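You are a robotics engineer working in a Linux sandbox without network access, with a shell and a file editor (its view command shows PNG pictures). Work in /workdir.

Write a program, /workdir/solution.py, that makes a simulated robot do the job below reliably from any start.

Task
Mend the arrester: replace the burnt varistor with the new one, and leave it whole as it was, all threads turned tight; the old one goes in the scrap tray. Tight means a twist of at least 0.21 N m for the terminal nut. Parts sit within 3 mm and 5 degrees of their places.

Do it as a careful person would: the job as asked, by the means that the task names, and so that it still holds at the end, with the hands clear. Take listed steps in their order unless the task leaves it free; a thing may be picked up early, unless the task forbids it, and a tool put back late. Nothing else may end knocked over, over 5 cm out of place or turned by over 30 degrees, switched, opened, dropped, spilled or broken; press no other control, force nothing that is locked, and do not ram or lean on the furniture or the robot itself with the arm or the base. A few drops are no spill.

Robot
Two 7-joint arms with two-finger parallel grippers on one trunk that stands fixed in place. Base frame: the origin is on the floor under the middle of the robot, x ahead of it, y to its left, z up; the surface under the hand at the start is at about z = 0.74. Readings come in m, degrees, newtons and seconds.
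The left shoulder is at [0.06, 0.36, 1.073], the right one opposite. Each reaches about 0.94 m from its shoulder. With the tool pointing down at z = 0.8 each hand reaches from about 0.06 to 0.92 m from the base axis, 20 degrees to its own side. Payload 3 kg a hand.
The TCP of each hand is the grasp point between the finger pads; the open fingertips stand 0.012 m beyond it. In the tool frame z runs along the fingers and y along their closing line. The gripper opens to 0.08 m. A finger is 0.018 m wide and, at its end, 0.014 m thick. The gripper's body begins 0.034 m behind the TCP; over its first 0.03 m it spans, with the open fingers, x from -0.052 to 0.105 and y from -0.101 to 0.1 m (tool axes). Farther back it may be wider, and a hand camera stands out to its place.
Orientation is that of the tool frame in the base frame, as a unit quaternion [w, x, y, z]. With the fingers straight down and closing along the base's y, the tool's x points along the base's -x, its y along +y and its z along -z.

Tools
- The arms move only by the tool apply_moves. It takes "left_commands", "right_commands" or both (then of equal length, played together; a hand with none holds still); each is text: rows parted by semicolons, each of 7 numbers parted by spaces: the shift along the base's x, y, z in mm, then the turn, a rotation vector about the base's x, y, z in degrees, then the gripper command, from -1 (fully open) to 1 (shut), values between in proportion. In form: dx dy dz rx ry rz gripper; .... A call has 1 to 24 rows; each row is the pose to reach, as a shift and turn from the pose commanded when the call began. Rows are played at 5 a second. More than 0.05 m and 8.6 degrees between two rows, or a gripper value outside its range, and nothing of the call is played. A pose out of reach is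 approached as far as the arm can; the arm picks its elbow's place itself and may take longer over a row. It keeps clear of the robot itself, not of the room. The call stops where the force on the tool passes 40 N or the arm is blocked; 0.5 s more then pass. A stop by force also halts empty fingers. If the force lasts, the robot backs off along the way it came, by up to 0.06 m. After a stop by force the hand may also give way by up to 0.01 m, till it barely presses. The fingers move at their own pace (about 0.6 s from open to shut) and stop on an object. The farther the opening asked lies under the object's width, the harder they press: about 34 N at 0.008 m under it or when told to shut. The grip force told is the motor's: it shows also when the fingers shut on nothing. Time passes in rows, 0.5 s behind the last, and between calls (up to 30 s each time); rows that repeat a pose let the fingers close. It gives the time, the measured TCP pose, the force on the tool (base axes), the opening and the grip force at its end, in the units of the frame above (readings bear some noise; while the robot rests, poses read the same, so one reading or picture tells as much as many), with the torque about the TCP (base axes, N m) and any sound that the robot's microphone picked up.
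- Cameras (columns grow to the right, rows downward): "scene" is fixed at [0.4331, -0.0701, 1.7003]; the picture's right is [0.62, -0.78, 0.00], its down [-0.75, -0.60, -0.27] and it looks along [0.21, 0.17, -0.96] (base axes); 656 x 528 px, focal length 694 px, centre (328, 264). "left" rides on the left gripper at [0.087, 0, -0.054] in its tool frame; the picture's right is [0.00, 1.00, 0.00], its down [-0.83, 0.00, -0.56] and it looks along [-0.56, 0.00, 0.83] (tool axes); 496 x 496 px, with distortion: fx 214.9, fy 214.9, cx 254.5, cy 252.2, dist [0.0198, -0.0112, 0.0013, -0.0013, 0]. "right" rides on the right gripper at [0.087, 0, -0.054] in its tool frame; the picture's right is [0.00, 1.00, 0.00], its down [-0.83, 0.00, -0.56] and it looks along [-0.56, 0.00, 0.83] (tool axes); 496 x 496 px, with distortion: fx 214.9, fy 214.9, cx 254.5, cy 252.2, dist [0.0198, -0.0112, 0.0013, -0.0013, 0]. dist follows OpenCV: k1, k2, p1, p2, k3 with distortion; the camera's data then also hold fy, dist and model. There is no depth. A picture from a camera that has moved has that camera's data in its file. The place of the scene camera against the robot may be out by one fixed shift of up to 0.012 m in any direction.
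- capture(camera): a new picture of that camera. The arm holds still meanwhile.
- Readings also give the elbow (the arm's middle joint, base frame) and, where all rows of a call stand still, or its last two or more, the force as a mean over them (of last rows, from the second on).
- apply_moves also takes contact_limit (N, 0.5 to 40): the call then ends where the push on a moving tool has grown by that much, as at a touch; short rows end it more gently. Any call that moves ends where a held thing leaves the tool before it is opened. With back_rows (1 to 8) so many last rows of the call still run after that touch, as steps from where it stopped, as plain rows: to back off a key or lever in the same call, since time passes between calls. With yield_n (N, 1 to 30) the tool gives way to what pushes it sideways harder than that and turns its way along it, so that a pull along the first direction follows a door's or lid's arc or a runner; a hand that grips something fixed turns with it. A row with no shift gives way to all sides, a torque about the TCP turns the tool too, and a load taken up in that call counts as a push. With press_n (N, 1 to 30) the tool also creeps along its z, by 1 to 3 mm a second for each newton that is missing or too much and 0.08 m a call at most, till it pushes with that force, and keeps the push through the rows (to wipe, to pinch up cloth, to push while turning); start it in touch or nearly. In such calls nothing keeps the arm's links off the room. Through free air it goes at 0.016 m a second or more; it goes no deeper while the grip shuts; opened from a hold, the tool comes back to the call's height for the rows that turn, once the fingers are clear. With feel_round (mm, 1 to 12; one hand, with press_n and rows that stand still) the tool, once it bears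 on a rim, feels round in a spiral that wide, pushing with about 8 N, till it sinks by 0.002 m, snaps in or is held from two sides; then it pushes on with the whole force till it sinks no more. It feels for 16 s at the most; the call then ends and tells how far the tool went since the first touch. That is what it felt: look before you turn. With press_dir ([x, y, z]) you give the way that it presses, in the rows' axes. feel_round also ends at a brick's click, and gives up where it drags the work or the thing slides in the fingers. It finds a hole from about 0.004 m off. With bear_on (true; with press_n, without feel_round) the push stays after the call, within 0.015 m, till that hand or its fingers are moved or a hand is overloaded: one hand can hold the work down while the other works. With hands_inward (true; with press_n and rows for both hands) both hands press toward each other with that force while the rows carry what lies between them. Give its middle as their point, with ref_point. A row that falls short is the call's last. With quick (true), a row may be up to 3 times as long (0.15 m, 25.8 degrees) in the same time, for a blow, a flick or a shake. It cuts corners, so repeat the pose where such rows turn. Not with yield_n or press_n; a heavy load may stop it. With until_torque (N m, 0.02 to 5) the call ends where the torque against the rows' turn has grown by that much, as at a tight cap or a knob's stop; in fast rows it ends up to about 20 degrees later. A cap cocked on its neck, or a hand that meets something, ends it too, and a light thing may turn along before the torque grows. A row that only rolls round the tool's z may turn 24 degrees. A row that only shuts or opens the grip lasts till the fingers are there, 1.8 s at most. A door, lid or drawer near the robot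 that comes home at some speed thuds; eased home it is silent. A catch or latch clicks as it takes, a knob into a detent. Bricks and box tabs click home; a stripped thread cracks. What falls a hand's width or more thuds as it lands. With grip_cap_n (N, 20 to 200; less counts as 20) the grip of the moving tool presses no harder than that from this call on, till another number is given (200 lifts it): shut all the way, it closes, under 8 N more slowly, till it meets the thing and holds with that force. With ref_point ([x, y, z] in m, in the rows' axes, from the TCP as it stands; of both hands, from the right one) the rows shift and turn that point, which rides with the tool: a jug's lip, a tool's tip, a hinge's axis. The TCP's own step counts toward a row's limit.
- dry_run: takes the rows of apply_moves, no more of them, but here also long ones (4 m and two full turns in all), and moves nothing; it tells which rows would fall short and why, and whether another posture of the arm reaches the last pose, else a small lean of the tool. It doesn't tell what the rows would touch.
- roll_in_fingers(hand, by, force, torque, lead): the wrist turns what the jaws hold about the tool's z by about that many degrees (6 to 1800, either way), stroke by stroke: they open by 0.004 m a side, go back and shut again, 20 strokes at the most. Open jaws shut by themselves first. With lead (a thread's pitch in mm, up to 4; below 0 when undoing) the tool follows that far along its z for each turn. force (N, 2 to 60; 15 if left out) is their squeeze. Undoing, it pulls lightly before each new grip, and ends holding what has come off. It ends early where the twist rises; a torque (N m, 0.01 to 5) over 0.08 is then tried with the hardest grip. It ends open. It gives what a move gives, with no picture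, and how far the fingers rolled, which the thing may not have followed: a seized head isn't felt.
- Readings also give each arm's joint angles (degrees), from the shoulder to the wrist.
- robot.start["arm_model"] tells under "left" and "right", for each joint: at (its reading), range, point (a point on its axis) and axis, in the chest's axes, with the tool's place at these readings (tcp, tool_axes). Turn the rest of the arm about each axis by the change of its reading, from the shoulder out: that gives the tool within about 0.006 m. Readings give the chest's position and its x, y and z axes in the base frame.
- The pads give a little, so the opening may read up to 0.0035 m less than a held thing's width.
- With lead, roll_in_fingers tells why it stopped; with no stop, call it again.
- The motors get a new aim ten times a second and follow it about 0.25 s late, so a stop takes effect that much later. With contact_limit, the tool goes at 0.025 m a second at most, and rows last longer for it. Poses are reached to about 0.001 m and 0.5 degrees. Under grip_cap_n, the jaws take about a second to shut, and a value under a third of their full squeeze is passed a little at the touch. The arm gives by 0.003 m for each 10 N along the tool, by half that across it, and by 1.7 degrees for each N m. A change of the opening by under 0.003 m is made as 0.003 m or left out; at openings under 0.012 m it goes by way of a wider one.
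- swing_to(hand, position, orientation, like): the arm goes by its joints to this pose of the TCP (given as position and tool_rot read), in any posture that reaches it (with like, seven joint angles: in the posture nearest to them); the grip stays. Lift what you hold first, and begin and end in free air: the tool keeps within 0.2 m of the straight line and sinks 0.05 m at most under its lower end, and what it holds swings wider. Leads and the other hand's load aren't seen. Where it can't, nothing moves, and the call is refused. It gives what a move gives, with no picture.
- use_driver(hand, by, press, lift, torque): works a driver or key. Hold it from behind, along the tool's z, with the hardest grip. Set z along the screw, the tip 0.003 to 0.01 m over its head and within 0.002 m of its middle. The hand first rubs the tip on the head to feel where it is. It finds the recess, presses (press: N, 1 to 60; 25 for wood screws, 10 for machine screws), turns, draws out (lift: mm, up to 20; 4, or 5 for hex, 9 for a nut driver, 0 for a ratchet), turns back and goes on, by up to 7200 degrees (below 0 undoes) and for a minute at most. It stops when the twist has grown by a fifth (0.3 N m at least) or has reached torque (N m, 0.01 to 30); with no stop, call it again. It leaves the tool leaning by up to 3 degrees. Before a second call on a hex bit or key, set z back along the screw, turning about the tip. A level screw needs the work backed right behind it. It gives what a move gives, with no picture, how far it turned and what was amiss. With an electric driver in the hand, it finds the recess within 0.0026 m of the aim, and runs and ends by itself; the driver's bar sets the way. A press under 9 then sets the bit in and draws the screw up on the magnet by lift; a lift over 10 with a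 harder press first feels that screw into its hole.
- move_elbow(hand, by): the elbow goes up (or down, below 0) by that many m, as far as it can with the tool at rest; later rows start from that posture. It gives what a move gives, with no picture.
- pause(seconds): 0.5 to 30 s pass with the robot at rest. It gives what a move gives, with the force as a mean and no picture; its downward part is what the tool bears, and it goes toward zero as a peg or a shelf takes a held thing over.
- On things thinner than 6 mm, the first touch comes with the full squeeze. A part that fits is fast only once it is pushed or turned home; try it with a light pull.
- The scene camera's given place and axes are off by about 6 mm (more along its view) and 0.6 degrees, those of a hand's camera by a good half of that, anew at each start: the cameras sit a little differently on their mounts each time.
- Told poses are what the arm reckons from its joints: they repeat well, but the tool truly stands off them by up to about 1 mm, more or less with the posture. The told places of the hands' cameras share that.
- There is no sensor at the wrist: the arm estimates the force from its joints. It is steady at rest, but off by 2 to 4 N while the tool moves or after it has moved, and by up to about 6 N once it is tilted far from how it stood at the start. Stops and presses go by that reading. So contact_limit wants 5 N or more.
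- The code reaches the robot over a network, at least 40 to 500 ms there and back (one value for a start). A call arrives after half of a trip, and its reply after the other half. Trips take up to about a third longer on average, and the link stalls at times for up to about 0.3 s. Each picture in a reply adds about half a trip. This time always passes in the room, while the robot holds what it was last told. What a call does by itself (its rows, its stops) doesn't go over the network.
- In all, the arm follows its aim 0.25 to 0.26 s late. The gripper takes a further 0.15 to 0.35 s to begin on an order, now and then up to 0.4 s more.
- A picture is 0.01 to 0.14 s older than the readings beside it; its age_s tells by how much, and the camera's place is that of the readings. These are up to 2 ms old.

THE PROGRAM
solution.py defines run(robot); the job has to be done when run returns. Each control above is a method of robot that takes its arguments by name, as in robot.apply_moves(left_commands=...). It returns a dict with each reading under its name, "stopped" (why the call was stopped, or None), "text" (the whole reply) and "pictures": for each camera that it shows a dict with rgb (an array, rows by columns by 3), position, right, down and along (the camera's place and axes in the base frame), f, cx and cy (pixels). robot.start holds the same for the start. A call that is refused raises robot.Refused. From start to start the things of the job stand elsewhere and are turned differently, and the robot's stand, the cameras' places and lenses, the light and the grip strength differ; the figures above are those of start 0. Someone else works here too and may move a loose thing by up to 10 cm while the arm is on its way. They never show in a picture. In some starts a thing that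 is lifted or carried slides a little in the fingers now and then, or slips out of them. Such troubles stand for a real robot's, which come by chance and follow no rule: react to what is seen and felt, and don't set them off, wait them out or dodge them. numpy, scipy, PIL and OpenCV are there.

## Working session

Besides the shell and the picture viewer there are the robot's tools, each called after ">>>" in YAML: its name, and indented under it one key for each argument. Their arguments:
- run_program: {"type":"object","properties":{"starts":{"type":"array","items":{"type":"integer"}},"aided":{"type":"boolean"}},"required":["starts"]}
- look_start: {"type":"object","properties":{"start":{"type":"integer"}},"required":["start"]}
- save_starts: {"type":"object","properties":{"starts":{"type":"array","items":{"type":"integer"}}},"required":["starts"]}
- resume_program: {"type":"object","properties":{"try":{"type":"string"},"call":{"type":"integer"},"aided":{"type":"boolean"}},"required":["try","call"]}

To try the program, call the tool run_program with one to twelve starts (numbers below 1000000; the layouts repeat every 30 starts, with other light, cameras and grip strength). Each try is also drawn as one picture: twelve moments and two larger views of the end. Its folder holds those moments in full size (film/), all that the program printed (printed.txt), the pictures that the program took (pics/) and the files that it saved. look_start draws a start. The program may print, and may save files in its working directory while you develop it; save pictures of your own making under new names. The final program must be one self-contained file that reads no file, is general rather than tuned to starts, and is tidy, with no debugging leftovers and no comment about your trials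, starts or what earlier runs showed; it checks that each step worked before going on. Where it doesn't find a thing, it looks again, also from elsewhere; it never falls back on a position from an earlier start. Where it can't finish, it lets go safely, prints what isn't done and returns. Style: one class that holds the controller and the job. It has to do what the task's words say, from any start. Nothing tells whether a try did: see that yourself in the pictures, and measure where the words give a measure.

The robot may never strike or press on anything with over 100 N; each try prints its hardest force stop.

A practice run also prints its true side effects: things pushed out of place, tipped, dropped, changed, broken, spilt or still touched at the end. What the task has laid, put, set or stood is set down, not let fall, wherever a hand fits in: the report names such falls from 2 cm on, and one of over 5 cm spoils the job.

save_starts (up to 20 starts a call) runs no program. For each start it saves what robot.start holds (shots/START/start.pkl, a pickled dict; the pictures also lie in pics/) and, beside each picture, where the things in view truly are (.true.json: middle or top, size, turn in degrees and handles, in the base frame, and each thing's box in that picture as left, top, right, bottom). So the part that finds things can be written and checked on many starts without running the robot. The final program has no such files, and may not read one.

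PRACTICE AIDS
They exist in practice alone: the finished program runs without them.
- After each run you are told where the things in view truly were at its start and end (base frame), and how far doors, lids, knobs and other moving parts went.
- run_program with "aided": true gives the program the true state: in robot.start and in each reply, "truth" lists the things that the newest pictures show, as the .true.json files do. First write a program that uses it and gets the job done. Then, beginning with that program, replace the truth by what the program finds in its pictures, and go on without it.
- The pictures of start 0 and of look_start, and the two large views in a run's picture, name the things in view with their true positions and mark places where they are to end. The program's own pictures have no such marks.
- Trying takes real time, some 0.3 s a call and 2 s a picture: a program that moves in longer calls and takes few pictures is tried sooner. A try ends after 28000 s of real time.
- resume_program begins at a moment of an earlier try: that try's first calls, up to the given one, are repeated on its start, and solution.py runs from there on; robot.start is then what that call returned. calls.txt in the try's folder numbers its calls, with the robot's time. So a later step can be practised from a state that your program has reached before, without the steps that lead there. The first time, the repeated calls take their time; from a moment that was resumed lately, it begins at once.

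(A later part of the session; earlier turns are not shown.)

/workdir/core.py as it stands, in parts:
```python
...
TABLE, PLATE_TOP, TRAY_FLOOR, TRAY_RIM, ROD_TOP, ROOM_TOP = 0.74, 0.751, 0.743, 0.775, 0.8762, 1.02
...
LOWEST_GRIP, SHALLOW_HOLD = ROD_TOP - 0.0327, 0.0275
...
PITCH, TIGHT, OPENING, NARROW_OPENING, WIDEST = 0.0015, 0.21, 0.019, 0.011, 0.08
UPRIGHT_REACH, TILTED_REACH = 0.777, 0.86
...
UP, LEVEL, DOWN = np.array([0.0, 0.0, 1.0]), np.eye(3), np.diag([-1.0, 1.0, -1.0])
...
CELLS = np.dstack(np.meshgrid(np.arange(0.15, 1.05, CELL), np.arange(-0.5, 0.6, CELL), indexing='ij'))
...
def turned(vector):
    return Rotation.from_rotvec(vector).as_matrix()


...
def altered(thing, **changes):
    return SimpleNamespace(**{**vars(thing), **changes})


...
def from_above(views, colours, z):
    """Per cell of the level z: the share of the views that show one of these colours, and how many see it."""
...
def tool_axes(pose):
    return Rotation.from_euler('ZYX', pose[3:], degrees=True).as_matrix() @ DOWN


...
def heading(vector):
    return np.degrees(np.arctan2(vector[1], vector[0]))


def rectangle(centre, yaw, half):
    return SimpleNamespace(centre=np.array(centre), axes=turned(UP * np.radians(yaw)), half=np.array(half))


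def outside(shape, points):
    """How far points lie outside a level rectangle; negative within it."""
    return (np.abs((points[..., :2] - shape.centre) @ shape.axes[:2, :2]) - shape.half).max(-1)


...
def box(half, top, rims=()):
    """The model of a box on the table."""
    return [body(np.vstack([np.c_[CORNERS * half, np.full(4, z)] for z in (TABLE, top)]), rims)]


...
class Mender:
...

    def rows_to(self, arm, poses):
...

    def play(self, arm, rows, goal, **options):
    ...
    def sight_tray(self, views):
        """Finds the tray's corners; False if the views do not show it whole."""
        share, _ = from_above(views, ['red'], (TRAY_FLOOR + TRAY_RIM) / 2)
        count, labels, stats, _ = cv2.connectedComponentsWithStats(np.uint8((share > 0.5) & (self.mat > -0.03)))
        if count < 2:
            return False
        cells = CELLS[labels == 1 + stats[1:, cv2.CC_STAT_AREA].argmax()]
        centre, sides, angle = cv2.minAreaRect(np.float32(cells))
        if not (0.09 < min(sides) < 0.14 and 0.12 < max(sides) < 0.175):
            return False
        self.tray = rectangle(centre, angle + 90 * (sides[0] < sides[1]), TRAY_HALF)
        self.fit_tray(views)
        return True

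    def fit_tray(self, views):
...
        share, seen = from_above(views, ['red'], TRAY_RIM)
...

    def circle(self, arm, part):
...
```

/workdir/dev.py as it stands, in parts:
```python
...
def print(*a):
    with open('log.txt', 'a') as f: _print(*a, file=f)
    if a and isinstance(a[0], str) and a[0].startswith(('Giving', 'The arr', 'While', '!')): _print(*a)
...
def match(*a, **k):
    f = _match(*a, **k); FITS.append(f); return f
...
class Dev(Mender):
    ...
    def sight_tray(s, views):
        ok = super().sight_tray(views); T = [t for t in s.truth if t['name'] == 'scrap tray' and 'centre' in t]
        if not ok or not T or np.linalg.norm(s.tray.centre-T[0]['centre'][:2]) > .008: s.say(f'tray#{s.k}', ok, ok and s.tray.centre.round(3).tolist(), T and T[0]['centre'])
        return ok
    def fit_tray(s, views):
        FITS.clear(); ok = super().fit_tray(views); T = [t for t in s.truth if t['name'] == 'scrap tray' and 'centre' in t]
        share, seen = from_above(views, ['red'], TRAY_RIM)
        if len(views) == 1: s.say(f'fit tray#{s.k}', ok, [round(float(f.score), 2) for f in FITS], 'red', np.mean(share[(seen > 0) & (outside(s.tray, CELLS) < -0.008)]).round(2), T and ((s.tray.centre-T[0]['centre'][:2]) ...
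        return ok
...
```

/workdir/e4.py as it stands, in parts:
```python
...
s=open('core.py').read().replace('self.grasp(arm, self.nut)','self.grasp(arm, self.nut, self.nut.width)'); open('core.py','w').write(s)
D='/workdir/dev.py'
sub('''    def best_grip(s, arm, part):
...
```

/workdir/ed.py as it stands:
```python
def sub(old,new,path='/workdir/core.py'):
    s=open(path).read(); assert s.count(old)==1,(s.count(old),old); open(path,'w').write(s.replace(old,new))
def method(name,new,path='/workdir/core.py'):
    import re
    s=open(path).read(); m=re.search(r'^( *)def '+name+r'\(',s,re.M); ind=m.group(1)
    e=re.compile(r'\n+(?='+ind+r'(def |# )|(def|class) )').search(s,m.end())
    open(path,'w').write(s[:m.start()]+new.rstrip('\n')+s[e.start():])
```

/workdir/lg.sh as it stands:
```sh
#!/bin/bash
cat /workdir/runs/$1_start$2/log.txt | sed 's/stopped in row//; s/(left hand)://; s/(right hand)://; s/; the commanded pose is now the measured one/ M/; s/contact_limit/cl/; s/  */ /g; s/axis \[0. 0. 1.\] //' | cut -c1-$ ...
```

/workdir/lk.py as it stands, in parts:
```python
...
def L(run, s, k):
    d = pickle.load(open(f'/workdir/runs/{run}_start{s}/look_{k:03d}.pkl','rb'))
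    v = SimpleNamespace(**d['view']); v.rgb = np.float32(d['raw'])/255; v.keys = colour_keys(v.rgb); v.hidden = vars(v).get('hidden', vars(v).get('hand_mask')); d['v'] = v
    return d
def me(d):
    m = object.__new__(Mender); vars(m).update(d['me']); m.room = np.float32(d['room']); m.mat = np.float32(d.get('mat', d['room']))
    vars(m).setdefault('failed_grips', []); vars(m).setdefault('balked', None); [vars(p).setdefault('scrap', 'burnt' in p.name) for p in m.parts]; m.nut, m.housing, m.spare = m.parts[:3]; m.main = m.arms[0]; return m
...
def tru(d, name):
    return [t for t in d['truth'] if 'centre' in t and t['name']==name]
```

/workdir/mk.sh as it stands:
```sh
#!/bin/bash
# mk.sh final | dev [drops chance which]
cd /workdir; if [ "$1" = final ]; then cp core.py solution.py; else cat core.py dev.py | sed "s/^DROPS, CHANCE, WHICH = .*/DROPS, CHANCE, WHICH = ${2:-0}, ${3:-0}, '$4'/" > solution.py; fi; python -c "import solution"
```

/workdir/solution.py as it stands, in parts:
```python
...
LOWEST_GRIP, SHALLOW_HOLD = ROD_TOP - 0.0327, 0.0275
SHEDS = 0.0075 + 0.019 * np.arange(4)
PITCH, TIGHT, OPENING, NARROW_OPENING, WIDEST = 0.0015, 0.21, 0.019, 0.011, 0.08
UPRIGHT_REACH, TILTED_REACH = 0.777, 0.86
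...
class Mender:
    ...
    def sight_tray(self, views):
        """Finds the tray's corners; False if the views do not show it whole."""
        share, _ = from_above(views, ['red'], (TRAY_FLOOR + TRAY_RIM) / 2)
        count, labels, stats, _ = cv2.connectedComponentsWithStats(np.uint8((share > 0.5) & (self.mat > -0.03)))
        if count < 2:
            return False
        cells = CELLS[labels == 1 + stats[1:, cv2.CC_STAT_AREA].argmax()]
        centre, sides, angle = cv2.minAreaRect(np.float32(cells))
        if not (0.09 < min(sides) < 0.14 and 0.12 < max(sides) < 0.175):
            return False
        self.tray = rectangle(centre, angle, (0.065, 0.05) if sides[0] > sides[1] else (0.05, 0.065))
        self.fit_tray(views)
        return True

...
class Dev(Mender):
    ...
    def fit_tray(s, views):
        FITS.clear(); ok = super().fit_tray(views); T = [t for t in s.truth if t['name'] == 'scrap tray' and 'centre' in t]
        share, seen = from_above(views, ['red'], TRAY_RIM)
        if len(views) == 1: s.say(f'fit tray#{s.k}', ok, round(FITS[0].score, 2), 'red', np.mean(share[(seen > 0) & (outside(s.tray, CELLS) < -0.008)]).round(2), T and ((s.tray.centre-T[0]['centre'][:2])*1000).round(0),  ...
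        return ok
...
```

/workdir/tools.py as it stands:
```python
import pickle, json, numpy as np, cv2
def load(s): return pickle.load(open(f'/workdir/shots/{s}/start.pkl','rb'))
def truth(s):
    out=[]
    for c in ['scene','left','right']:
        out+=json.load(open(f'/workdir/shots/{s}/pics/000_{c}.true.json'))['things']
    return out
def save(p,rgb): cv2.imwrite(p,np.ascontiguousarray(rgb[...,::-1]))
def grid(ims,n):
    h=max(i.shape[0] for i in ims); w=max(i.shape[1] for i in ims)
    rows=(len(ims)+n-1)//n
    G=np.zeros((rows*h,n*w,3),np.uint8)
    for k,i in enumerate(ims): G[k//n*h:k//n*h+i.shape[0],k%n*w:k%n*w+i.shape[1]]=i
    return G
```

```bash
cd /workdir && tail -n 14 solution.py > probe_tail.txt && cat > e5.py <<'E'
from ed import *
method('rows_to','''    def rows_to(self, arm, poses):
        """The rows for these poses; a turn of more than half a circle keeps its direction."""
        turns = Rotation.from_matrix([tool_axes(pose) @ tool_axes(arm.aim).T for pose in poses]).as_rotvec(degrees=True)
        wrapped = turns[:, 2] * (poses[:, 3] - arm.aim[3]) < -90 * 90
        turns[wrapped] *= 1 - 360 / np.linalg.norm(turns[wrapped], axis=1, keepdims=True)
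        return np.c_[(poses[:, :3] - arm.aim[:3]) * 1000, turns]
''')
method('fit_tray','''    def fit_tray(self, views):
        """Fits the tray's outline, either way round, near where it was last seen; False if it does not show there."""
        shape = SimpleNamespace(model=box(TRAY_HALF, TRAY_RIM), height=0.0, colours=['red'], mark='red')
        fit = max((match(views, shape, np.r_[self.tray.centre, 0], self.tray.axes @ turn, [0.01, 0.01, 0, 0, 0, 0.1],
                         (12, 9, 6, 4, 3, 2)) for turn in (LEVEL, turned(UP * np.pi / 2))), key=lambda fit: fit.score)
        if fit.score > 0.45:
            self.tray = rectangle(fit.foot[:2], heading(fit.axes[:, 0]), TRAY_HALF)
        share, seen = from_above(views, ['red'], TRAY_RIM)
        return np.mean(share[(seen > 0) & (outside(self.tray, CELLS) < -0.008)]) > 0.7
''')
sub('''rectangle(centre, angle, (0.065, 0.05) if sides[0] > sides[1] else (0.05, 0.065))''','''rectangle(centre, angle + 90 * (sides[0] < sides[1]), TRAY_HALF)''')
sub('''SHEDS = 0.0075 + 0.019 * np.arange(4)
''','''SHEDS, TRAY_HALF = 0.0075 + 0.019 * np.arange(4), (0.065, 0.05)
''')
sub("round(FITS[0].score, 2), 'red'","[round(float(f.score), 2) for f in FITS], 'red'",'/workdir/dev.py')
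E
python e5.py && awk 'length>120{print FILENAME": "FNR}' core.py
cat > t15.py <<'E'
from lk import *
import re, sys
S=[]; _m=core.match
def mm(*a,**k):
    f=_m(*a,**k); S.append(round(float(f.score),2)); return f
core.match=mm
def err(m,T): return f"{((m.tray.centre-T['centre'][:2])*1000).round(0)} {(heading(m.tray.axes[:,0])-T['yaw']+90)%180-90:.0f} {S[-2:]}"
for dd in sorted(glob.glob('runs/02[789]_start*')+glob.glob('runs/03[01]_start*')):
    run,s=re.findall(r'runs/(\d+)_start(\d+)',dd)[0]
    ds=[L(run,s,k) for k in (1,2,3)]
    T=[t for d in ds for t in tru(d,'scrap tray')][0]
    m=me(L(run,s,8)); ok=m.sight_tray([d['v'] for d in ds]); out=f"{run}_{s} {ok} {err(m,T)}"
    for k in range(9,45):
        try: d=L(run,s,k)
        except Exception: break
        if np.linalg.norm(d['pose'][:2]-T['centre'][:2])<.03 and d['pose'][2]<.83 and d['gap']<.04:
            ok=m.fit_tray([d['v']]); out+=f" | {ok} {err(m,T)}"
    print(out)
E
python t15.py; cat core.py dev.py probe_tail.txt > solution.py; python -c "import solution"; head -3 probe_tail.txt
```

```text
027_30 True [-1. -3.] -0 [0.71, 0.44]
027_32 True [1. 5.] 0 [0.53, 0.4]
027_33 True [2. 1.] 1 [0.53, 0.38]
027_34 True [-0.  3.] 1 [0.68, 0.35]
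027_35 True [-4. -6.] 0 [0.62, 0.32]
027_36 True [-4. -3.] -0 [0.77, 0.57]
027_37 True [-0.  4.] 1 [0.75, 0.45]
027_38 True [4. 0.] 1 [0.54, 0.32]
027_40 True [-3.  2.] 0 [0.51, 0.24]
027_41 True [2. 3.] -1 [0.64, 0.32]
027_44 True [-5. -0.] -1 [0.74, 0.4]
027_50 True [0. 3.] -0 [0.8, 0.37]
028_36 True [-3. -2.] -0 [0.78, 0.49]
028_61 True [3. 0.] 0 [0.38, 0.9]
028_63 True [-2.  1.] 0 [0.55, 0.41]
028_65 True [ 2. -2.] 0 [0.53, 0.3]
028_67 True [5. 1.] 0 [0.71, 0.36]
028_69 True [-3.  2.] 0 [0.63, 0.35]
028_74 True [ 0. -0.] -0 [0.67, 0.4]
028_76 True [3. 4.] 0 [0.59, 0.35]
029_102 True [-2.  0.] -2 [0.36, 0.27]
029_103 True [ 7. -5.] 1 [0.6, 0.41]
029_104 True [-4. -3.] 0 [0.5, 0.4]
029_82 True [ 1. -2.] -1 [0.59, 0.43]
029_91 True [-2. -0.] -0 [0.74, 0.4]
029_95 True [-1.  0.] 0 [0.69, 0.38]
029_96 True [-3.  1.] -1 [0.64, 0.48]
029_99 True [-0. -3.] 1 [0.73, 0.51]
030_102 True [-4.  1.] 0 [0.45, 0.33] | True [ 1. -1.] 0 [0.72, 0.33]
030_103 True [ 4. -5.] 3 [0.5, 0.32] | True [ 2. -2.] 0 [0.7, 0.11]
030_104 True [-4. -2.] 0 [0.43, 0.41]
030_12 True [ 2. -4.] 1 [0.57, 0.38] | True [ 0. -2.] -1 [0.63, 0.25]
030_61 True [ 3. -1.] 0 [0.39, 0.83] | True [ 1. -1.] -0 [0.76, 0.1]
030_7 True [6. 8.] 1 [0.49, 0.31] | True [1. 4.] 1 [0.83, 0.11]
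030_82 True [-1. -1.] -1 [0.54, 0.37] | True [1. 1.] -0 [0.94, 0.17]
030_95 True [-0. -1.] 0 [0.84, 0.39]
031_104 True [12. -8.] -90 [0.48, 0.5] | True [8. 0.] -0 [0.56, 0.65]
031_28 True [1. 2.] 0 [0.68, 0.44] | True [0. 1.] 0 [0.82, 0.24]
031_6 True [5. 3.] -0 [0.67, 0.4] | True [ 7. -1.] 0 [0.76, 0.25]
031_61 True [ 3. -1.] 0 [0.37, 0.86] | True [-1.  0.] -0 [0.85, 0.12]
031_7 True [6. 8.] 1 [0.49, 0.27] | True [1. 5.] 1 [0.78, 0.16]
031_82 True [-0. -2.] -1 [0.63, 0.42] | True [ 2. -3.] -1 [0.69, 0.08]
def run(robot):
    s = revive(robot, '031_start61', 39); arm = s.arms[0]; part = s.housing
    s.state = robot.apply_moves(left_commands='0 0 0 0 0 0 -1'); arm.aim = s.measured(arm, arm.aim[3])
```

```bash
cd /workdir && cat > t18.py <<'E'
from lk import *
import re, sys
shape = SimpleNamespace(model=box(TRAY_HALF, TRAY_RIM), height=0.0, colours=['red'], mark='red')
def fit(views,tray,key,cam):
    if key: views=[altered(v,rgb=np.dstack([cv2.GaussianBlur(np.float32(v.keys['red']),(0,0),1.0)]*3)+.5) for v in views]
    fs=[match(views, shape, np.r_[tray.centre, 0], tray.axes @ turn, [0.01, 0.01, 0, 0, 0, 0.1]+([.003]*3+[.005]*3)*cam,(12, 9, 6, 4, 3, 2)) for turn in (LEVEL, turned(UP * np.pi / 2))]
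    fs.sort(key=lambda f:-f.score); return fs
R={}
for dd in sorted(glob.glob('runs/02[9]_start*')+glob.glob('runs/03[01]_start*')):
    run,s=re.findall(r'runs/(\d+)_start(\d+)',dd)[0]
    ds=[L(run,s,k) for k in (1,2,3)]
    T=[t for d in ds for t in tru(d,'scrap tray')][0]
    m=me(L(run,s,8)); m.fit_tray=lambda v:0; m.sight_tray([d['v'] for d in ds])
    sets=[('survey',[d['v'] for d in ds])]
    for k in range(9,45):
        try: d=L(run,s,k)
        except Exception: break
        if np.linalg.norm(d['pose'][:2]-T['centre'][:2])<.03 and d['pose'][2]<.83 and d['gap']<.04: sets.append(('low',[d['v']]))
    for name,vs in sets:
        for key in (0,1):
            for cam in (0,1):
                fs=fit(vs,m.tray,key,cam); f=fs[0]
                R.setdefault((name,key,cam),[]).append((np.linalg.norm(f.foot[:2]-T['centre'][:2])*1000,abs((heading(f.axes[:,0])-T['yaw']+90)%180-90),f.score,f.score-fs[1].score))
for k,v in R.items():
    v=np.array(v); print(k,'err mean/max',v[:,0].mean().round(1),v[:,0].max().round(1),'yaw max',v[:,1].max().round(1),'score min',v[:,2].min().round(2),'margin min',v[:,3].min().round(2))
E
python t18.py
```

```text
('survey', 0, 0) err mean/max 4.9 14.8 yaw max 89.8 score min 0.36 margin min 0.02
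('survey', 0, 1) err mean/max 4.2 7.1 yaw max 0.9 score min 0.72 margin min 0.27
('survey', 1, 0) err mean/max 5.1 11.8 yaw max 1.8 score min 0.32 margin min 0.12
('survey', 1, 1) err mean/max 3.3 6.5 yaw max 1.0 score min 0.54 margin min 0.24
('low', 0, 0) err mean/max 4.9 15.6 yaw max 89.9 score min 0.46 margin min 0.09
('low', 0, 1) err mean/max 4.4 11.4 yaw max 5.2 score min 0.46 margin min 0.19
('low', 1, 0) err mean/max 3.4 17.1 yaw max 3.2 score min 0.2 margin min 0.04
('low', 1, 1) err mean/max 3.8 18.6 yaw max 89.4 score min 0.51 margin min 0.25
```

>>> resume_program:
  try: "031_start61"
  call: 250
  aided: true

```text
start 61: the program ran to its end; ended at 500 s after 152 calls; force stops 0; side effects: none; picture: runs/033_start61/film.png
truly, at the start (base frame, m): varistor middle [0.77, 0.05, 0.751], turned -35.0 degrees; arrester housing middle [0.7, -0.02, 0.815], turned -90.0 degrees; terminal nut middle [0.7, -0.02, 0.876], turned -90.0 degrees; scrap tray top [0.708, -0.22, 0.743], turned -129.0 degrees; spark guard middle [0.72, 0.415, 0.824], turned -90.0 degrees; dome nut middle [0.58, 0.38, 0.752], turned -90.0 degrees; connecting cup middle [0.62, -0.42, 0.757], turned -98.0 degrees; dome nut middle [0.58, 0.455, 0.752], turned -90.0 degrees; scrap tray middle [0.708, -0.22, 0.757], turned -129.0 degrees
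truly, at the end (base frame, m): varistor middle [0.7, -0.02, 0.783], turned -90.0 degrees; varistor middle [0.7, -0.02, 0.805], turned -90.0 degrees; varistor middle [0.7, -0.02, 0.827], turned -33.0 degrees; varistor middle [0.7, -0.02, 0.849], turned 140.0 degrees; arrester housing middle [0.531, 0.19, 0.772], turned 73.0 degrees; terminal nut middle [0.66, 0.11, 0.749], turned -140.0 degrees; burnt varistor middle [0.72, -0.236, 0.754], turned 112.0 degrees; scrap tray top [0.717, -0.226, 0.743], turned -127.0 degrees; dome nut middle [0.58, 0.38, 0.752], turned -90.0 degrees; dome nut middle [0.58, 0.455, 0.752], turned -90.0 degrees; spark guard middle [0.72, 0.415, 0.824], turned -90.0 degrees; connecting cup middle [0.62, -0.42, 0.757], turned -98.0 degrees; connecting cup middle [0.62, -0.5, 0.757], turned -70.0 degrees; connecting cup middle [0.62, -0.58, 0.757], turned -90.0 degrees
[   0.53    0.19    0.83 -204.96    0.02    0.11] [-19.5, 21.6, 36.4, 136.2, -26.8, 28.8, -166.0] [-204.89   75.11]
{'at': [13.17, -2.1, 5.11, 115.44, 0.19, 66.65, 18.21], 'range': [[-164.0, 164.0], [-99.0, 99.0], [-164.0, 164.0], [6.0, 174.0], [-164.0, 164.0], [-33.0, 179.0], [-209.0, 119.0]], 'point': [[0.06, 0.36, 0.0], [0.06, 0.36, 0.0], [0.0487, 0.3626, 0.3158], [0.127, 0.3368, 0.3188], [0.4929, 0.2162, 0.2424], [0.4929, 0.2162, 0.2424], [0.5765, 0.1887, 0.1354]], 'axis': [[0.0, 0.0, -1.0], [0.2278, 0.9737, 0.0], [0.0358, -0.0084, -0.9993], [0.3136, 0.9495, 0.0033], [-0.8722, 0.2867, 0.3962], [0.3124, 0.95, 0.0003], [-0.0001, -0.0003, 1.0]], 'slides': [False, False, False, False, False, False, False], 'tcp': [0.5765, 0.1887, 0.0354], 'tool_axes': [[-1.0, -0.0001, -0.0001], [-0.0001, 1.0, 0.0003], [0.0001, 0.0003, -1.0]]}
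left hand would fall short: row 21 (row 21: joint 5 at its end (1 is at the shoulder); short by 0.059 m and 1.0 degrees; no clear posture reaches the last pose from here; it does with the tool turned by [8.0, -2.0, 12.0] degrees about the base axes)
[0.49, 0.2] 55 -185-w -165+w -145+ -125+ -105+ -85+ -65+ -45+ -25+ -5+ 15+ 35+ 55+ 75+ 95+
[0.49, 0.2] -35 -185+ -165+ -145+ -125+ -105+ -85+ -65+ -45+ -25+ -5+ 15+ 35+ 55+ 75+ 95+
[0.49, -0.06] 55 -185+w -165+w -145+ -125+ -105+ -85+ -65+ -45+ -25+ -5- 15- 35+ 55+ 75+ 95+
[0.49, -0.06] -35 -185+ -165+ -145+ -125+ -105+ -85+ -65+ -45+ -25+ -5+ 15+ 35+ 55+ 75+ 95+
[0.65, 0.25] 55 -185+w -165+w -145+ -125+ -105+ -85+ -65+ -45+ -25+ -5- 15+ 35+ 55+ 75+ 95+
[0.65, 0.25] -35 -185+ -165+ -145+ -125+ -105+ -85+ -65+ -45+ -25+ -5+ 15+ 35+ 55+ 75+ 95+
[0.36, -0.1] 55 -185-w -165+w -145+ -125+ -105+ -85+ -65+ -45+ -25+ -5+ 15+ 35+ 55+ 75+ 95+
[0.36, -0.1] -35 -185+ -165+ -145+ -125+ -105+ -85+ -65+ -45+ -25+ -5+ 15+ 35+ 55+ 75+ 95+
[0.4, 0.35] 55 -185-w -165-w -145+ -125+ -105+ -85+ -65+ -45+ -25+ -5+ 15+ 35+ 55+ 75+ 95+
[0.4, 0.35] -35 -185+ -165+ -145+ -125+ -105+ -85+ -65+ -45+ -25+ -5+ 15+ 35- 55+ 75+ 95+
```

```bash
cd /workdir && cat > e6.py <<'E'
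from ed import *
method('fit_tray','''    def fit_tray(self, views):
        """Fits the tray's outline, either way round, near where it was last seen; False if it does not show there."""
        shape = SimpleNamespace(model=box(TRAY_HALF, TRAY_RIM), height=0.0, colours=['red'], mark='red')
        foot, spread = np.r_[self.tray.centre, 0], [0.01, 0.01, 0, 0, 0, 0.1] + [0.003] * 3 + [0.005] * 3
        fit = max((match(views, shape, foot, self.tray.axes @ turn, spread, (12, 9, 6, 4, 3, 2))
                   for turn in (LEVEL, turned(UP * np.pi / 2))), key=lambda fit: fit.score)
        if fit.score > 0.65:
            self.tray = rectangle(fit.foot[:2], heading(fit.axes[:, 0]), TRAY_HALF)
        share, seen = from_above(views, ['red'], TRAY_RIM)
        return np.mean(share[(seen > 0) & (outside(self.tray, CELLS) < -0.008)]) > 0.7
''')
E
python e6.py && awk 'length>120{print FILENAME": "FNR}' core.py; python t15.py | tail -n 16; cp core.py core_v5c.py; ./mk.sh dev 2 0.45 ''
```

```text
029_96 True [1. 1.] -0 [0.85, 0.41]
029_99 True [-2. -7.] 1 [0.93, 0.44]
030_102 True [ 0. -4.] -1 [0.77, 0.41] | True [ 2. -0.] 0 [1.0, 0.14]
030_103 True [-3. -6.] 1 [0.83, 0.44] | True [-1. -1.] 1 [0.89, 0.16]
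030_104 True [-5. -3.] -0 [0.85, 0.47]
030_12 True [-4. -3.] 0 [0.83, 0.34] | True [-0.  1.] -0 [0.69, 0.13]
030_61 True [2. 1.] 0 [0.52, 0.83] | True [ 1. -1.] -0 [0.95, 0.01]
030_7 True [ 2. -1.] 1 [0.88, 0.54] | True [-0. -2.] 1 [0.99, 0.13]
030_82 True [-2. -3.] -0 [0.77, 0.38] | True [ 1. -3.] -0 [0.83, 0.21]
030_95 True [ 1. -1.] 0 [0.87, 0.39]
031_104 True [-7. -2.] -0 [0.88, 0.5] | True [-1. -1.] -0 [0.9, 0.11]
031_28 True [2. 2.] 0 [0.9, 0.38] | True [0. 1.] 0 [0.93, 0.21]
031_6 True [ 2. -2.] 0 [0.86, 0.44] | True [1. 0.] 0 [0.73, 0.17]
031_61 True [3. 4.] 0 [0.46, 0.76] | True [5. 6.] -0 [0.83, 0.1]
031_7 True [ 2. -2.] 1 [0.91, 0.5] | True [-1. -1.] 1 [1.0, 0.34]
031_82 True [-1. -4.] -0 [0.8, 0.42] | True [ 2. -3.] -1 [0.72, 0.16]
```

>>> run_program:
  starts: [61,104,13,16,19,22,26,33]
  aided: true

```text
start 61: the program ran to its end; ended at 555 s after 302 calls; force stops 0; side effects: none; picture: runs/034_start61/film.png
truly, at the start (base frame, m): varistor middle [0.77, 0.05, 0.751], turned -35.0 degrees; arrester housing middle [0.7, -0.02, 0.815], turned -90.0 degrees; terminal nut middle [0.7, -0.02, 0.876], turned -90.0 degrees; scrap tray top [0.708, -0.22, 0.743], turned -129.0 degrees; spark guard middle [0.72, 0.415, 0.824], turned -90.0 degrees; dome nut middle [0.58, 0.38, 0.752], turned -90.0 degrees; connecting cup middle [0.62, -0.42, 0.757], turned -98.0 degrees; dome nut middle [0.58, 0.455, 0.752], turned -90.0 degrees; scrap tray middle [0.708, -0.22, 0.757], turned -129.0 degrees
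truly, at the end (base frame, m): arrester housing middle [0.701, -0.02, 0.815], turned -90.0 degrees; terminal nut middle [0.7, -0.02, 0.876], turned 100.0 degrees; burnt varistor middle [0.709, -0.22, 0.754], turned 40.0 degrees; scrap tray top [0.708, -0.22, 0.743], turned -129.0 degrees; dome nut middle [0.58, 0.455, 0.752], turned -90.0 degrees; dome nut middle [0.58, 0.38, 0.752], turned -90.0 degrees; connecting cup middle [0.62, -0.42, 0.757], turned -98.0 degrees; connecting cup middle [0.62, -0.5, 0.757], turned -70.0 degrees; spark guard middle [0.72, 0.415, 0.824], turned -90.0 degrees; connecting cup middle [0.62, -0.58, 0.757], turned -90.0 degrees
The arrester is mended.

start 104: the program ran to its end; ended at 640 s after 344 calls; force stops 0; side effects: none; picture: runs/034_start104/film.png
truly, at the start (base frame, m): varistor middle [0.401, 0.118, 0.751], turned -7.0 degrees; arrester housing middle [0.5, 0.18, 0.815], turned -90.0 degrees; terminal nut middle [0.5, 0.18, 0.876], turned -90.0 degrees; scrap tray top [0.51, -0.044, 0.743], turned -82.0 degrees; blue capacitor middle [0.59, -0.22, 0.787], turned -102.0 degrees; spark guard middle [0.52, 0.615, 0.824], turned -90.0 degrees; support insulator middle [0.59, -0.3, 0.787], turned -82.0 degrees; tail resistor middle [0.505, -0.22, 0.787], turned -75.0 degrees; scrap tray middle [0.51, -0.044, 0.757], turned -82.0 degrees; yellow capacitor middle [0.59, -0.38, 0.787], turned -95.0 degrees; leaflet middle [0.78, 0.194, 0.873], turned -75.0 degrees; connecting cup middle [0.505, -0.3, 0.757], turned -105.0 degrees
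truly, at the end (base frame, m): arrester housing middle [0.501, 0.18, 0.815], turned -90.0 degrees; terminal nut middle [0.5, 0.18, 0.876], turned 88.0 degrees; burnt varistor middle [0.51, -0.044, 0.754], turned 100.0 degrees; scrap tray top [0.51, -0.044, 0.743], turned -82.0 degrees; spark guard middle [0.52, 0.615, 0.824], turned -90.0 degrees; connecting cup middle [0.42, -0.38, 0.757], turned -90.0 degrees; connecting cup middle [0.505, -0.38, 0.757], turned -80.0 degrees; dome nut middle [0.38, 0.58, 0.752], turned -90.0 degrees; yellow capacitor middle [0.59, -0.38, 0.787], turned -95.0 degrees; connecting cup middle [0.42, -0.3, 0.757], turned -70.0 degrees; connecting cup middle [0.505, -0.3, 0.757], turned -105.0 degrees; support insulator middle [0.59, -0.3, 0.787], turned -82.0 degrees; tail resistor middle [0.505, -0.22, 0.787], turned -75.0 degrees; connecting cup middle [0.42, -0.22, 0.757], turned -98.0 degrees; blue capacitor middle [0.59, -0.22, 0.787], turned -102.0 degrees
The arrester is mended.

start 13: the program ran to its end; ended at 721 s after 405 calls; force stops 0; side effects: none; picture: runs/034_start13/film.png
truly, at the start (base frame, m): varistor middle [0.749, 0.141, 0.751], turned -54.0 degrees; arrester housing middle [0.7, 0.03, 0.815], turned -90.0 degrees; terminal nut middle [0.7, 0.03, 0.876], turned -90.0 degrees; scrap tray top [0.724, -0.189, 0.743], turned -57.0 degrees; spark guard middle [0.72, 0.465, 0.824], turned -90.0 degrees; dome nut middle [0.58, 0.43, 0.752], turned -90.0 degrees; dome nut middle [0.58, 0.505, 0.752], turned -90.0 degrees; tail resistor middle [0.705, -0.37, 0.787], turned -75.0 degrees; connecting cup middle [0.62, -0.37, 0.757], turned -98.0 degrees; connecting cup middle [0.62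, -0.45, 0.757], turned -70.0 degrees
truly, at the end (base frame, m): varistor middle [0.7, 0.03, 0.783], turned -90.0 degrees; varistor middle [0.7, 0.03, 0.805], turned -90.0 degrees; varistor middle [0.7, 0.03, 0.827], turned -57.0 degrees; varistor middle [0.66, 0.079, 0.766], turned 50.0 degrees; arrester housing middle [0.58, -0.03, 0.791], turned -40.0 degrees; terminal nut middle [0.492, 0.093, 0.749], turned -162.0 degrees; burnt varistor middle [0.723, -0.189, 0.754], turned -1.0 degrees; scrap tray top [0.724, -0.189, 0.743], turned -57.0 degrees; dome nut middle [0.58, 0.43, 0.752], turned -90.0 degrees; dome nut middle [0.58, 0.505, 0.752], turned -90.0 degrees; connecting cup middle [0.62, -0.45, 0.757], turned -70.0 degrees; spark guard middle [0.72, 0.465, 0.824], turned -90.0 degrees; connecting cup middle [0.62, -0.37, 0.757], turned -98.0 degrees; connecting cup middle [0.62, -0.53, 0.757], turned -90.0 degrees
Giving up: the varistor is nowhere to be seen. Not done: close the arrester, tighten the nut.

start 16: the program ran to its end; ended at 498 s after 346 calls; force stops 0; side effects: none; picture: runs/034_start16/film.png
truly, at the start (base frame, m): varistor middle [0.411, 0.021, 0.751], turned -23.0 degrees; arrester housing middle [0.45, 0.13, 0.815], turned -90.0 degrees; terminal nut middle [0.45, 0.13, 0.876], turned -90.0 degrees; scrap tray top [0.502, -0.042, 0.743], turned -94.0 degrees; blue capacitor middle [0.54, -0.27, 0.787], turned -102.0 degrees; leaflet middle [0.704, 0.262, 0.873], turned -98.0 degrees; spark guard middle [0.47, 0.565, 0.824], turned -90.0 degrees; tail resistor middle [0.455, -0.27, 0.787], turned -75.0 degrees; support insulator middle [0.54, -0.35, 0.787], turned -82.0 degrees; scrap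 tray middle [0.502, -0.042, 0.757], turned -94.0 degrees; dome nut middle [0.33, 0.53, 0.752], turned -90.0 degrees; connecting cup middle [0.455, -0.35, 0.757], turned -105.0 degrees; connecting cup middle [0.37, -0.27, 0.757], turned -98.0 degrees; yellow capacitor middle [0.54, -0.43, 0.787], turned -95.0 degrees
truly, at the end (base frame, m): arrester housing middle [0.45, 0.13, 0.815], turned -89.0 degrees; terminal nut middle [0.391, 0.19, 0.754], turned 7.0 degrees; burnt varistor middle [0.5, -0.046, 0.754], turned -101.0 degrees; scrap tray top [0.502, -0.042, 0.743], turned -94.0 degrees; leaflet middle [0.704, 0.262, 0.873], turned -98.0 degrees; scrap tray middle [0.502, -0.042, 0.757], turned -94.0 degrees; dome nut middle [0.33, 0.53, 0.752], turned -90.0 degrees; spark guard middle [0.47, 0.565, 0.824], turned -90.0 degrees; yellow capacitor middle [0.54, -0.43, 0.787], turned -95.0 degrees; connecting cup middle [0.37, -0.43, 0.757], turned -90.0 degrees; connecting cup middle [0.455, -0.43, 0.757], turned -80.0 degrees; support insulator middle [0.54, -0.35, 0.787], turned -82.0 degrees; connecting cup middle [0.37, -0.35, 0.757], turned -70.0 degrees; connecting cup middle [0.455, -0.35, 0.757], turned -105.0 degrees; tail resistor middle [0.455, -0.27, 0.787], turned -75.0 degrees; blue capacitor middle [0.54, -0.27, 0.787], turned -102.0 degrees
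Giving up: the nut does not get to the arrester. Not done: tighten the nut.
While withdrawing: the left hand did not get where it was sent.

start 19: the program ran to its end; ended at 398 s after 241 calls; force stops 0; side effects: none; picture: runs/034_start19/film.png
truly, at the start (base frame, m): varistor middle [0.625, 0.23, 0.751], turned 62.0 degrees; arrester housing middle [0.6, 0.08, 0.815], turned -90.0 degrees; terminal nut middle [0.6, 0.08, 0.876], turned -90.0 degrees; scrap tray top [0.638, -0.08, 0.743], turned -107.0 degrees; spark guard middle [0.62, 0.515, 0.824], turned -90.0 degrees; scrap tray middle [0.638, -0.08, 0.757], turned -107.0 degrees; leaflet middle [0.846, -0.01, 0.873], turned -91.0 degrees; blue capacitor middle [0.69, -0.32, 0.787], turned -102.0 degrees; tail resistor middle [0.605, -0.32, 0.787], turned -75.0 degrees; dome nut middle [0.48, 0.48, 0.752], turned -90.0 degrees; connecting cup middle [0.52, -0.32, 0.757], turned -98.0 degrees; support insulator middle [0.69, -0.4, 0.787], turned -82.0 degrees
truly, at the end (base frame, m): varistor middle [0.6, 0.08, 0.783], turned -90.0 degrees; varistor middle [0.6, 0.08, 0.805], turned -90.0 degrees; varistor middle [0.627, 0.229, 0.751], turned 62.0 degrees; varistor middle [0.5, 0.17, 0.751], turned 50.0 degrees; arrester housing middle [0.442, 0.309, 0.791], turned 138.0 degrees; burnt varistor middle [0.539, -0.04, 0.751], turned -139.0 degrees; scrap tray top [0.65, -0.096, 0.743], turned -113.0 degrees; dome nut middle [0.48, 0.48, 0.752], turned -90.0 degrees; connecting cup middle [0.52, -0.48, 0.757], turned -90.0 degrees; connecting cup middle [0.52, -0.4, 0.757], turned -70.0 degrees; connecting cup middle [0.52, -0.32, 0.757], turned -98.0 degrees; tail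 resistor middle [0.605, -0.32, 0.787], turned -75.0 degrees; connecting cup middle [0.605, -0.48, 0.757], turned -80.0 degrees; connecting cup middle [0.605, -0.4, 0.757], turned -105.0 degrees; yellow capacitor middle [0.69, -0.48, 0.787], turned -95.0 degrees; support insulator middle [0.69, -0.4, 0.787], turned -82.0 degrees
Giving up: the burnt varistor does not get to the tray. Not done: scrap the burnt varistor, fit the new varistor, close the arrester, tighten the nut.

start 22: the program ran to its end; ended at 672 s after 368 calls; force stops 0; side effects: none; picture: runs/034_start22/film.png
truly, at the start (base frame, m): varistor middle [0.597, 0.183, 0.751], turned -111.0 degrees; arrester housing middle [0.7, 0.18, 0.815], turned -90.0 degrees; terminal nut middle [0.7, 0.18, 0.876], turned -90.0 degrees; scrap tray top [0.667, -0.008, 0.743], turned -87.0 degrees; tail resistor middle [0.705, -0.22, 0.787], turned -75.0 degrees; blue capacitor middle [0.79, -0.22, 0.787], turned -102.0 degrees; connecting cup middle [0.62, -0.22, 0.757], turned -98.0 degrees; support insulator middle [0.79, -0.3, 0.787], turned -82.0 degrees; connecting cup middle [0.62, -0.3, 0.757], turned -70.0 degrees; connecting cup middle [0.705, -0.3, 0.757], turned -105.0 degrees; scrap tray middle [0.667, -0.008, 0.757], turned -87.0 degrees; dome nut middle [0.58, 0.58, 0.752], turned -90.0 degrees; spark guard middle [0.72, 0.615, 0.824], turned -90.0 degrees; yellow capacitor middle [0.79, -0.38, 0.787], turned -95.0 degrees
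truly, at the end (base frame, m): arrester housing middle [0.7, 0.179, 0.815], turned -97.0 degrees; terminal nut middle [0.7, 0.18, 0.876], turned -166.0 degrees; burnt varistor middle [0.668, -0.013, 0.754], turned -70.0 degrees; scrap tray top [0.667, -0.008, 0.743], turned -87.0 degrees; connecting cup middle [0.62, -0.38, 0.757], turned -90.0 degrees
The arrester is mended.

start 26: the program ran to its end; ended at 580 s after 317 calls; force stops 0; side effects: none; picture: runs/034_start26/film.png
truly, at the start (base frame, m): varistor middle [0.657, 0.181, 0.751], turned -7.0 degrees; arrester housing middle [0.6, 0.08, 0.815], turned -90.0 degrees; terminal nut middle [0.6, 0.08, 0.876], turned -90.0 degrees; scrap tray top [0.527, -0.101, 0.743], turned -105.0 degrees; tail resistor middle [0.605, -0.32, 0.787], turned -75.0 degrees; scrap tray middle [0.527, -0.101, 0.757], turned -105.0 degrees; connecting cup middle [0.52, -0.32, 0.757], turned -98.0 degrees; spark guard middle [0.62, 0.515, 0.824], turned -90.0 degrees; blue capacitor middle [0.69, -0.32, 0.787], turned -102.0 degrees; connecting cup middle [0.52, -0.4, 0.757], turned -70.0 degrees; connecting cup middle [0.605, -0.4, 0.757], turned -105.0 degrees; support insulator middle [0.69, -0.4, 0.787], turned -82.0 degrees; dome nut middle [0.48, 0.48, 0.752], turned -90.0 degrees
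truly, at the end (base frame, m): arrester housing middle [0.601, 0.08, 0.815], turned -90.0 degrees; terminal nut middle [0.6, 0.08, 0.876], turned 94.0 degrees; burnt varistor middle [0.528, -0.103, 0.754], turned -79.0 degrees; scrap tray top [0.527, -0.103, 0.743], turned -106.0 degrees; spark guard middle [0.62, 0.515, 0.824], turned -90.0 degrees; dome nut middle [0.48, 0.48, 0.752], turned -90.0 degrees; connecting cup middle [0.52, -0.48, 0.757], turned -90.0 degrees; connecting cup middle [0.52, -0.4, 0.757], turned -70.0 degrees; connecting cup middle [0.52, -0.32, 0.757], turned -98.0 degrees; tail resistor middle [0.605, -0.32, 0.787], turned -75.0 degrees; connecting cup middle [0.605, -0.48, 0.757], turned -80.0 degrees; connecting cup middle [0.605, -0.4, 0.757], turned -105.0 degrees; yellow capacitor middle [0.69, -0.48, 0.787], turned -95.0 degrees; support insulator middle [0.69, -0.4, 0.787], turned -82.0 degrees
The arrester is mended.

start 33: the program ran to its end; ended at 177 s after 96 calls; force stops 0; side effects: none; picture: runs/034_start33/film.png
truly, at the start (base frame, m): varistor middle [0.585, 0.133, 0.751], turned 119.0 degrees; arrester housing middle [0.7, 0.18, 0.815], turned -90.0 degrees; terminal nut middle [0.7, 0.18, 0.876], turned -90.0 degrees; scrap tray top [0.699, -0.038, 0.743], turned -79.0 degrees; tail resistor middle [0.705, -0.22, 0.787], turned -75.0 degrees; connecting cup middle [0.62, -0.22, 0.757], turned -98.0 degrees; connecting cup middle [0.62, -0.3, 0.757], turned -70.0 degrees; scrap tray middle [0.699, -0.038, 0.757], turned -79.0 degrees; blue capacitor middle [0.79, -0.22, 0.787], turned -102.0 degrees; connecting cup middle [0.705, -0.3, 0.757], turned -105.0 degrees; support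 insulator middle [0.79, -0.3, 0.787], turned -82.0 degrees; connecting cup middle [0.62, -0.38, 0.757], turned -90.0 degrees
truly, at the end (base frame, m): varistor middle [0.585, 0.133, 0.751], turned 119.0 degrees; arrester housing middle [0.7, 0.18, 0.815], turned -90.0 degrees; terminal nut middle [0.727, 0.622, 0.749], turned 4.0 degrees; scrap tray top [0.699, -0.038, 0.743], turned -79.0 degrees; dome nut middle [0.58, 0.58, 0.752], turned -90.0 degrees; connecting cup middle [0.62, -0.38, 0.757], turned -90.0 degrees
Giving up: the nut is nowhere to be seen. Not done: open the arrester, scrap the burnt varistor, fit the new varistor, close the arrester, tighten the nut.
```

```bash
cd /workdir && ./lg.sh 034 16 | grep -v 'play {.cl' | grep -A28 'DROP' | tail -n 42 | cut -c1-200; echo =======; ./lg.sh 034 19 | grep -A40 'DROP' | tail -n 62 | cut -c1-200
```

```text
[142 229s] sighting#20 burnt varistor [0.43 0.17] 0.79 err [-74.2 216.5 -4. ] tilt 0 yaw -101
[153 242s] examine#24 left burnt varistor [425.8 170.5 762. ] [('69/93', 0.33, -31), ('86/147', 0.23, -55)] no truth
Trying again: the burnt varistor was not where it seemed to be.
[161 257s] sighting#27 burnt varistor [0.41 0.1 ] 0.69 err [-89.1 150.9 -4. ] tilt 0 yaw -101
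[172 270s] examine#31 left burnt varistor [410.9 104.9 762. ] [('91/43', 0.27, -36), ('77/-5', 0.26, -48)] no truth
Trying again: the burnt varistor was not where it seemed to be.
[179 282s] sighting#34 burnt varistor [0.43 0.09] 0.61 err [-69.2 139.3 -4. ] tilt 0 yaw -101
[190 294s] examine#38 left burnt varistor [430.8 93.3 762. ] [('107/86', 0.25, -50), ('77/157', 0.23, -61)] err [-69.2 139.3 8. ] tilt 0 yaw -101
Trying again: the burnt varistor was not where it seemed to be.
[197 306s] sighting#41 burnt varistor [0.42 0.17] 0.56 err [-74.6 216.2 -4. ] tilt 0 yaw -101
[208 318s] examine#45 left burnt varistor [425.4 170.2 762. ] [('70/89', 0.26, -52), ('83/147', 0.23, -54)] no truth
Trying again: the burnt varistor was not where it seemed to be.
--
[229 349s] DROP new varistor [413. 26. 840. -50. 49. 0.]
Trying again: the new varistor slipped out of the fingers.
[241 364s] sighting#54 new varistor [0.41 0.04] 0.45 err [ 3.3 8. -1. ] tilt 0 yaw -26
[252 375s] examine#58 left new varistor [408.1 31.1 750.9] [('1/-46', 0.79, 156), ('69/132', 0.34, -39)] err [ 0.1 0.1 -0.1] tilt 0 yaw -26
[252 375s] == carry new varistor table -> arrester
[252 375s] grip left [408. 31. 756. -67. 0. 0.] w 30 then 0 room 11.0
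[257 381s] measure#59 new varistor True [408.4 31.2 751. ] 0/0 score 0.88 err [0.4 0.2 0. ] tilt 0 yaw -26
[259 385s] measure#60 new varistor True [408.5 31.2 751. ] 0/0 score 0.89 err [0.5 0.2 0. ] tilt 0 yaw -26
[260 387s] grasp left new varistor [408.2 30.9 756. -67.5 -0. -0.1] gap 0.03 N 33.0
[269 401s] on rod#61 new varistor -0.9 score 0.76 err [ 0.2 -0.1 0. ] tilt 0 yaw -25
[269 401s] == carry varistor table -> arrester
[269 401s] grip left [330. 59. 756. 22. 0. 0.] w 30 then 0 room 39.0
[274 408s] measure#62 varistor True [330.4 59.2 751. ] 0/164 score 0.8 err [0.4 0.2 0. ] tilt 0 yaw 81
[277 412s] measure#63 varistor True [330.3 59.2 751. ] 0/164 score 0.76 err [0.3 0.2 0. ] tilt 0 yaw 81
[278 415s] grasp left varistor [330.4 59.1 756. 22.5 0.1 -0.1] gap 0.0296 N 33.4
[286 429s] on rod#64 varistor -0.4 score 0.82 err [0.2 0.9 0. ] tilt 0 yaw 80
[286 429s] == carry housing table -> arrester
[286 429s] grip left [510. 289. 834. 22. 0. 0.] w 47 then 0 room 67.0
[291 434s] measure#65 housing True [510.1 289.6 791.6] 0/139 score 0.81 err [0.1 0.6 0.6] tilt 0 yaw -70
[293 437s] measure#66 housing True [510.2 289.3 791.6] 0/139 score 0.81 err [0.2 0.3 0.6] tilt 0 yaw -70
[294 439s] grasp left housing [510. 289.4 834.1 22.4 -0.1 0.1] gap 0.0472 N 33.2
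[304 460s] on rod#67 housing 0.1 score 0.64 err [ 0.2 -0.1 0.5] tilt 0 yaw -89
[304 460s] == carry nut table -> arrester
[305 460s] grip left [394. 189. 759. -47. -35. 0.] w 31 then -35 room 10.0
[311 468s] measure#68 nut False [394. 189.3 749. ] 0/0 score 0.25 err [ 3. -0.7 -5. ] tilt 41 yaw 7
Trying again: the nut is not where it was.
[315 474s] GLIDE [ 550. 300. 1060. -45. 0. 0.] miss [-147.2 -104.8 -210.2 -2.1 -0.1 0.2] [7.3, 22.7, 22.8, 126.8, 163.7, -33.0, -184.8]
Trying again: the left hand did not get where it was sent.
[316 474s] GLIDE [ 550. 300. 1060. -45. 0. 0.] miss [-145.7 -102.1 -207.6 -2.2 -0.6 0.3] [6.4, 22.1, 23.2, 127.1, 163.9, -32.7, -185.6]
=======
[71 126s] DROP nut [562. 178. 880. 68. -41. 0.]
[72 128s] SOUND ['heard: thud']
Trying again: the nut slipped out of the fingers.
[83 143s] sighting#10 nut [0.54 0.57] 0.85 err [-2.5 5.1 1. ] tilt 180 yaw 13
[94 157s] examine#14 left nut [546.1 564.7 750.3] [('0/150', 0.89, 91), ('159/145', 0.57, 45)] err [ 0.1 -0.3 1.3] tilt 180 yaw 13
[94 157s] == carry housing arrester -> table
[99 170s] grasp left housing [ 600.2 80. 858. -161.5 0. 0. ] gap 0.0469 N 44.1
[100 173s] rest at [ 510. -20. 834. -171. 0. 0.] room 46.0
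[104 178s] DROP housing [ 544. 18. 910. -161. -39. 0.]
Trying again: the housing slipped out of the fingers.
[116 195s] sighting#17 housing [ 0.57 -0.04] 0.62 err [-17.3 -16.8 -22. ] tilt 90 yaw -51
[127 206s] examine#21 left housing [585.7 -21.1 771.3] [('89/39', 0.54, 102), ('91/-141', 0.38, -79)] err [ 0.7 0.9 -0.7] tilt 90 yaw -51
[127 206s] == carry housing astray -> table
[127 206s] grip left [552. -49. 775. 39. 0. 0.] w 66 then 0 room 10.0
[133 230s] grasp left housing [551.7 -49. 775.5 39.1 -0. 0. ] gap 0.0644 N 43.4
[135 231s] rest at [ 478. -112. 778. -211. 0. 0.] room 48.0
[140 246s] play {'cl': 7} [ 477.8 -112.7 775.6 -210.9 -0.1 -0.2] F [0.3, -0.3, -2.3] gap 0.0644 13 touch; line
[154 265s] examine#25 left housing [440.6 -90.2 771.5] [('89/149', 0.6, 197), ('84/-39', 0.27, -231)] err [-0.4 -0.2 -0.5] tilt 90 yaw 59
[154 265s] == carry housing astray -> table
[155 265s] grip left [404. -68. 772. -31. -35. 0.] w 47 then 54 room 87.0
[161 286s] grasp left housing [404.1 -68.2 772.2 -30.9 -35. 0.2] gap 0.0462 N 43.8
[163 287s] rest at [440. 310. 834. -31. 54. 0.] room 67.0
[169 300s] play {'cl': 7} [441. 309.7 835.5 -30.8 54.1 -0.1] F [-0.3, 0.1, 0.1] gap 0.0462 12 touch; line
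[185 317s] examine#29 left housing [442.2 309. 791.6] [('0/-35', 0.84, 438), ('177/80', 0.29, -210)] err [0.2 0. 0.6] tilt 0 yaw 138
[189 325s] == carry varistor arrester -> table
[193 331s] grasp left varistor [ 600.1 80.2 854. -162.3 -0.1 -0. ] gap 0.0297 N 43.6
[194 332s] rest at [540. -40. 756. 48. 0. 0.] room 15.0
[198 342s] GLIDE [540.2 -40.1 775. 47.6 0. 0. ] miss [ 0.4 0.9 114.7 -0.3 0.6 -0.1] [163.6, -50.9, -115.0, 106.8, -53.7, 59.9, 118.7]
Trying again: the left hand did not get where it was sent.
[198 342s] == carry varistor hand -> table
[198 342s] rest at [500. 170. 756. -23. 0. 0.] room 36.0
[201 349s] play {'cl': 7} [500. 170.2 755.7 -22.7 -0.2 0. ] F [-0.1, -0.3, 2.0] gap 0.0297 12 touch; line
[204 351s] measure#31 varistor True [500.3 170.2 751. ] 0/-111 score 0.89 err [0.3 0.2 0. ] tilt 0 yaw 50
[204 351s] == carry burnt varistor arrester -> tray
[209 359s] grasp left burnt varistor [600.4 79.8 843.5 -22.7 0. -0. ] gap 0.029 N 43.6
[210 361s] rest at [652. -98. 771. 7. 0. 0.] room 8.0
[211 363s] GLIDE [531.7 -98. 922.5 7.3 0. 0. ] miss [ 5.5 12.6 0.1 -1.8 0.1 0.1] [163.9, -78.8, -91.4, 97.2, -78.9, 87.4, 86.2]
Trying again: the left hand did not get where it was sent.
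[211 363s] == carry burnt varistor hand -> tray
[211 363s] rest at [652. -98. 771. 6. 0. 0.] room 8.0
[212 364s] GLIDE [531.7 -98. 812.5 5.5 0. 0. ] miss [ 5.9 13. 100. -0. 0.1 0. ] [163.7, -79.1, -92.3, 97.5, -79.4, 86.4, 86.2]
Trying again: the left hand did not get where it was sent.
[212 364s] == carry burnt varistor hand -> tray
[212 364s] rest at [652. -98. 771. 6. 0. 0.] room 8.0
[213 365s] GLIDE [531.7 -98. 812.5 5.5 0. 0. ] miss [ 5.1 12.3 77.2 0.5 -0.3 -0.1] [163.7, -82.0, -92.9, 98.2, -82.9, 85.8, 87.4]
Trying again: the left hand did not get where it was sent.
[213 365s] == carry burnt varistor hand -> tray
[213 365s] rest at [652. -98. 771. 6. 0. 0.] room 8.0
[214 366s] GLIDE [531.7 -98. 812.5 6. 0. 0. ] miss [ 4.4 12. 69.3 -0.1 -0.1 -0.2] [163.7, -85.4, -91.5, 98.1, -85.8, 87.7, 87.6]
```

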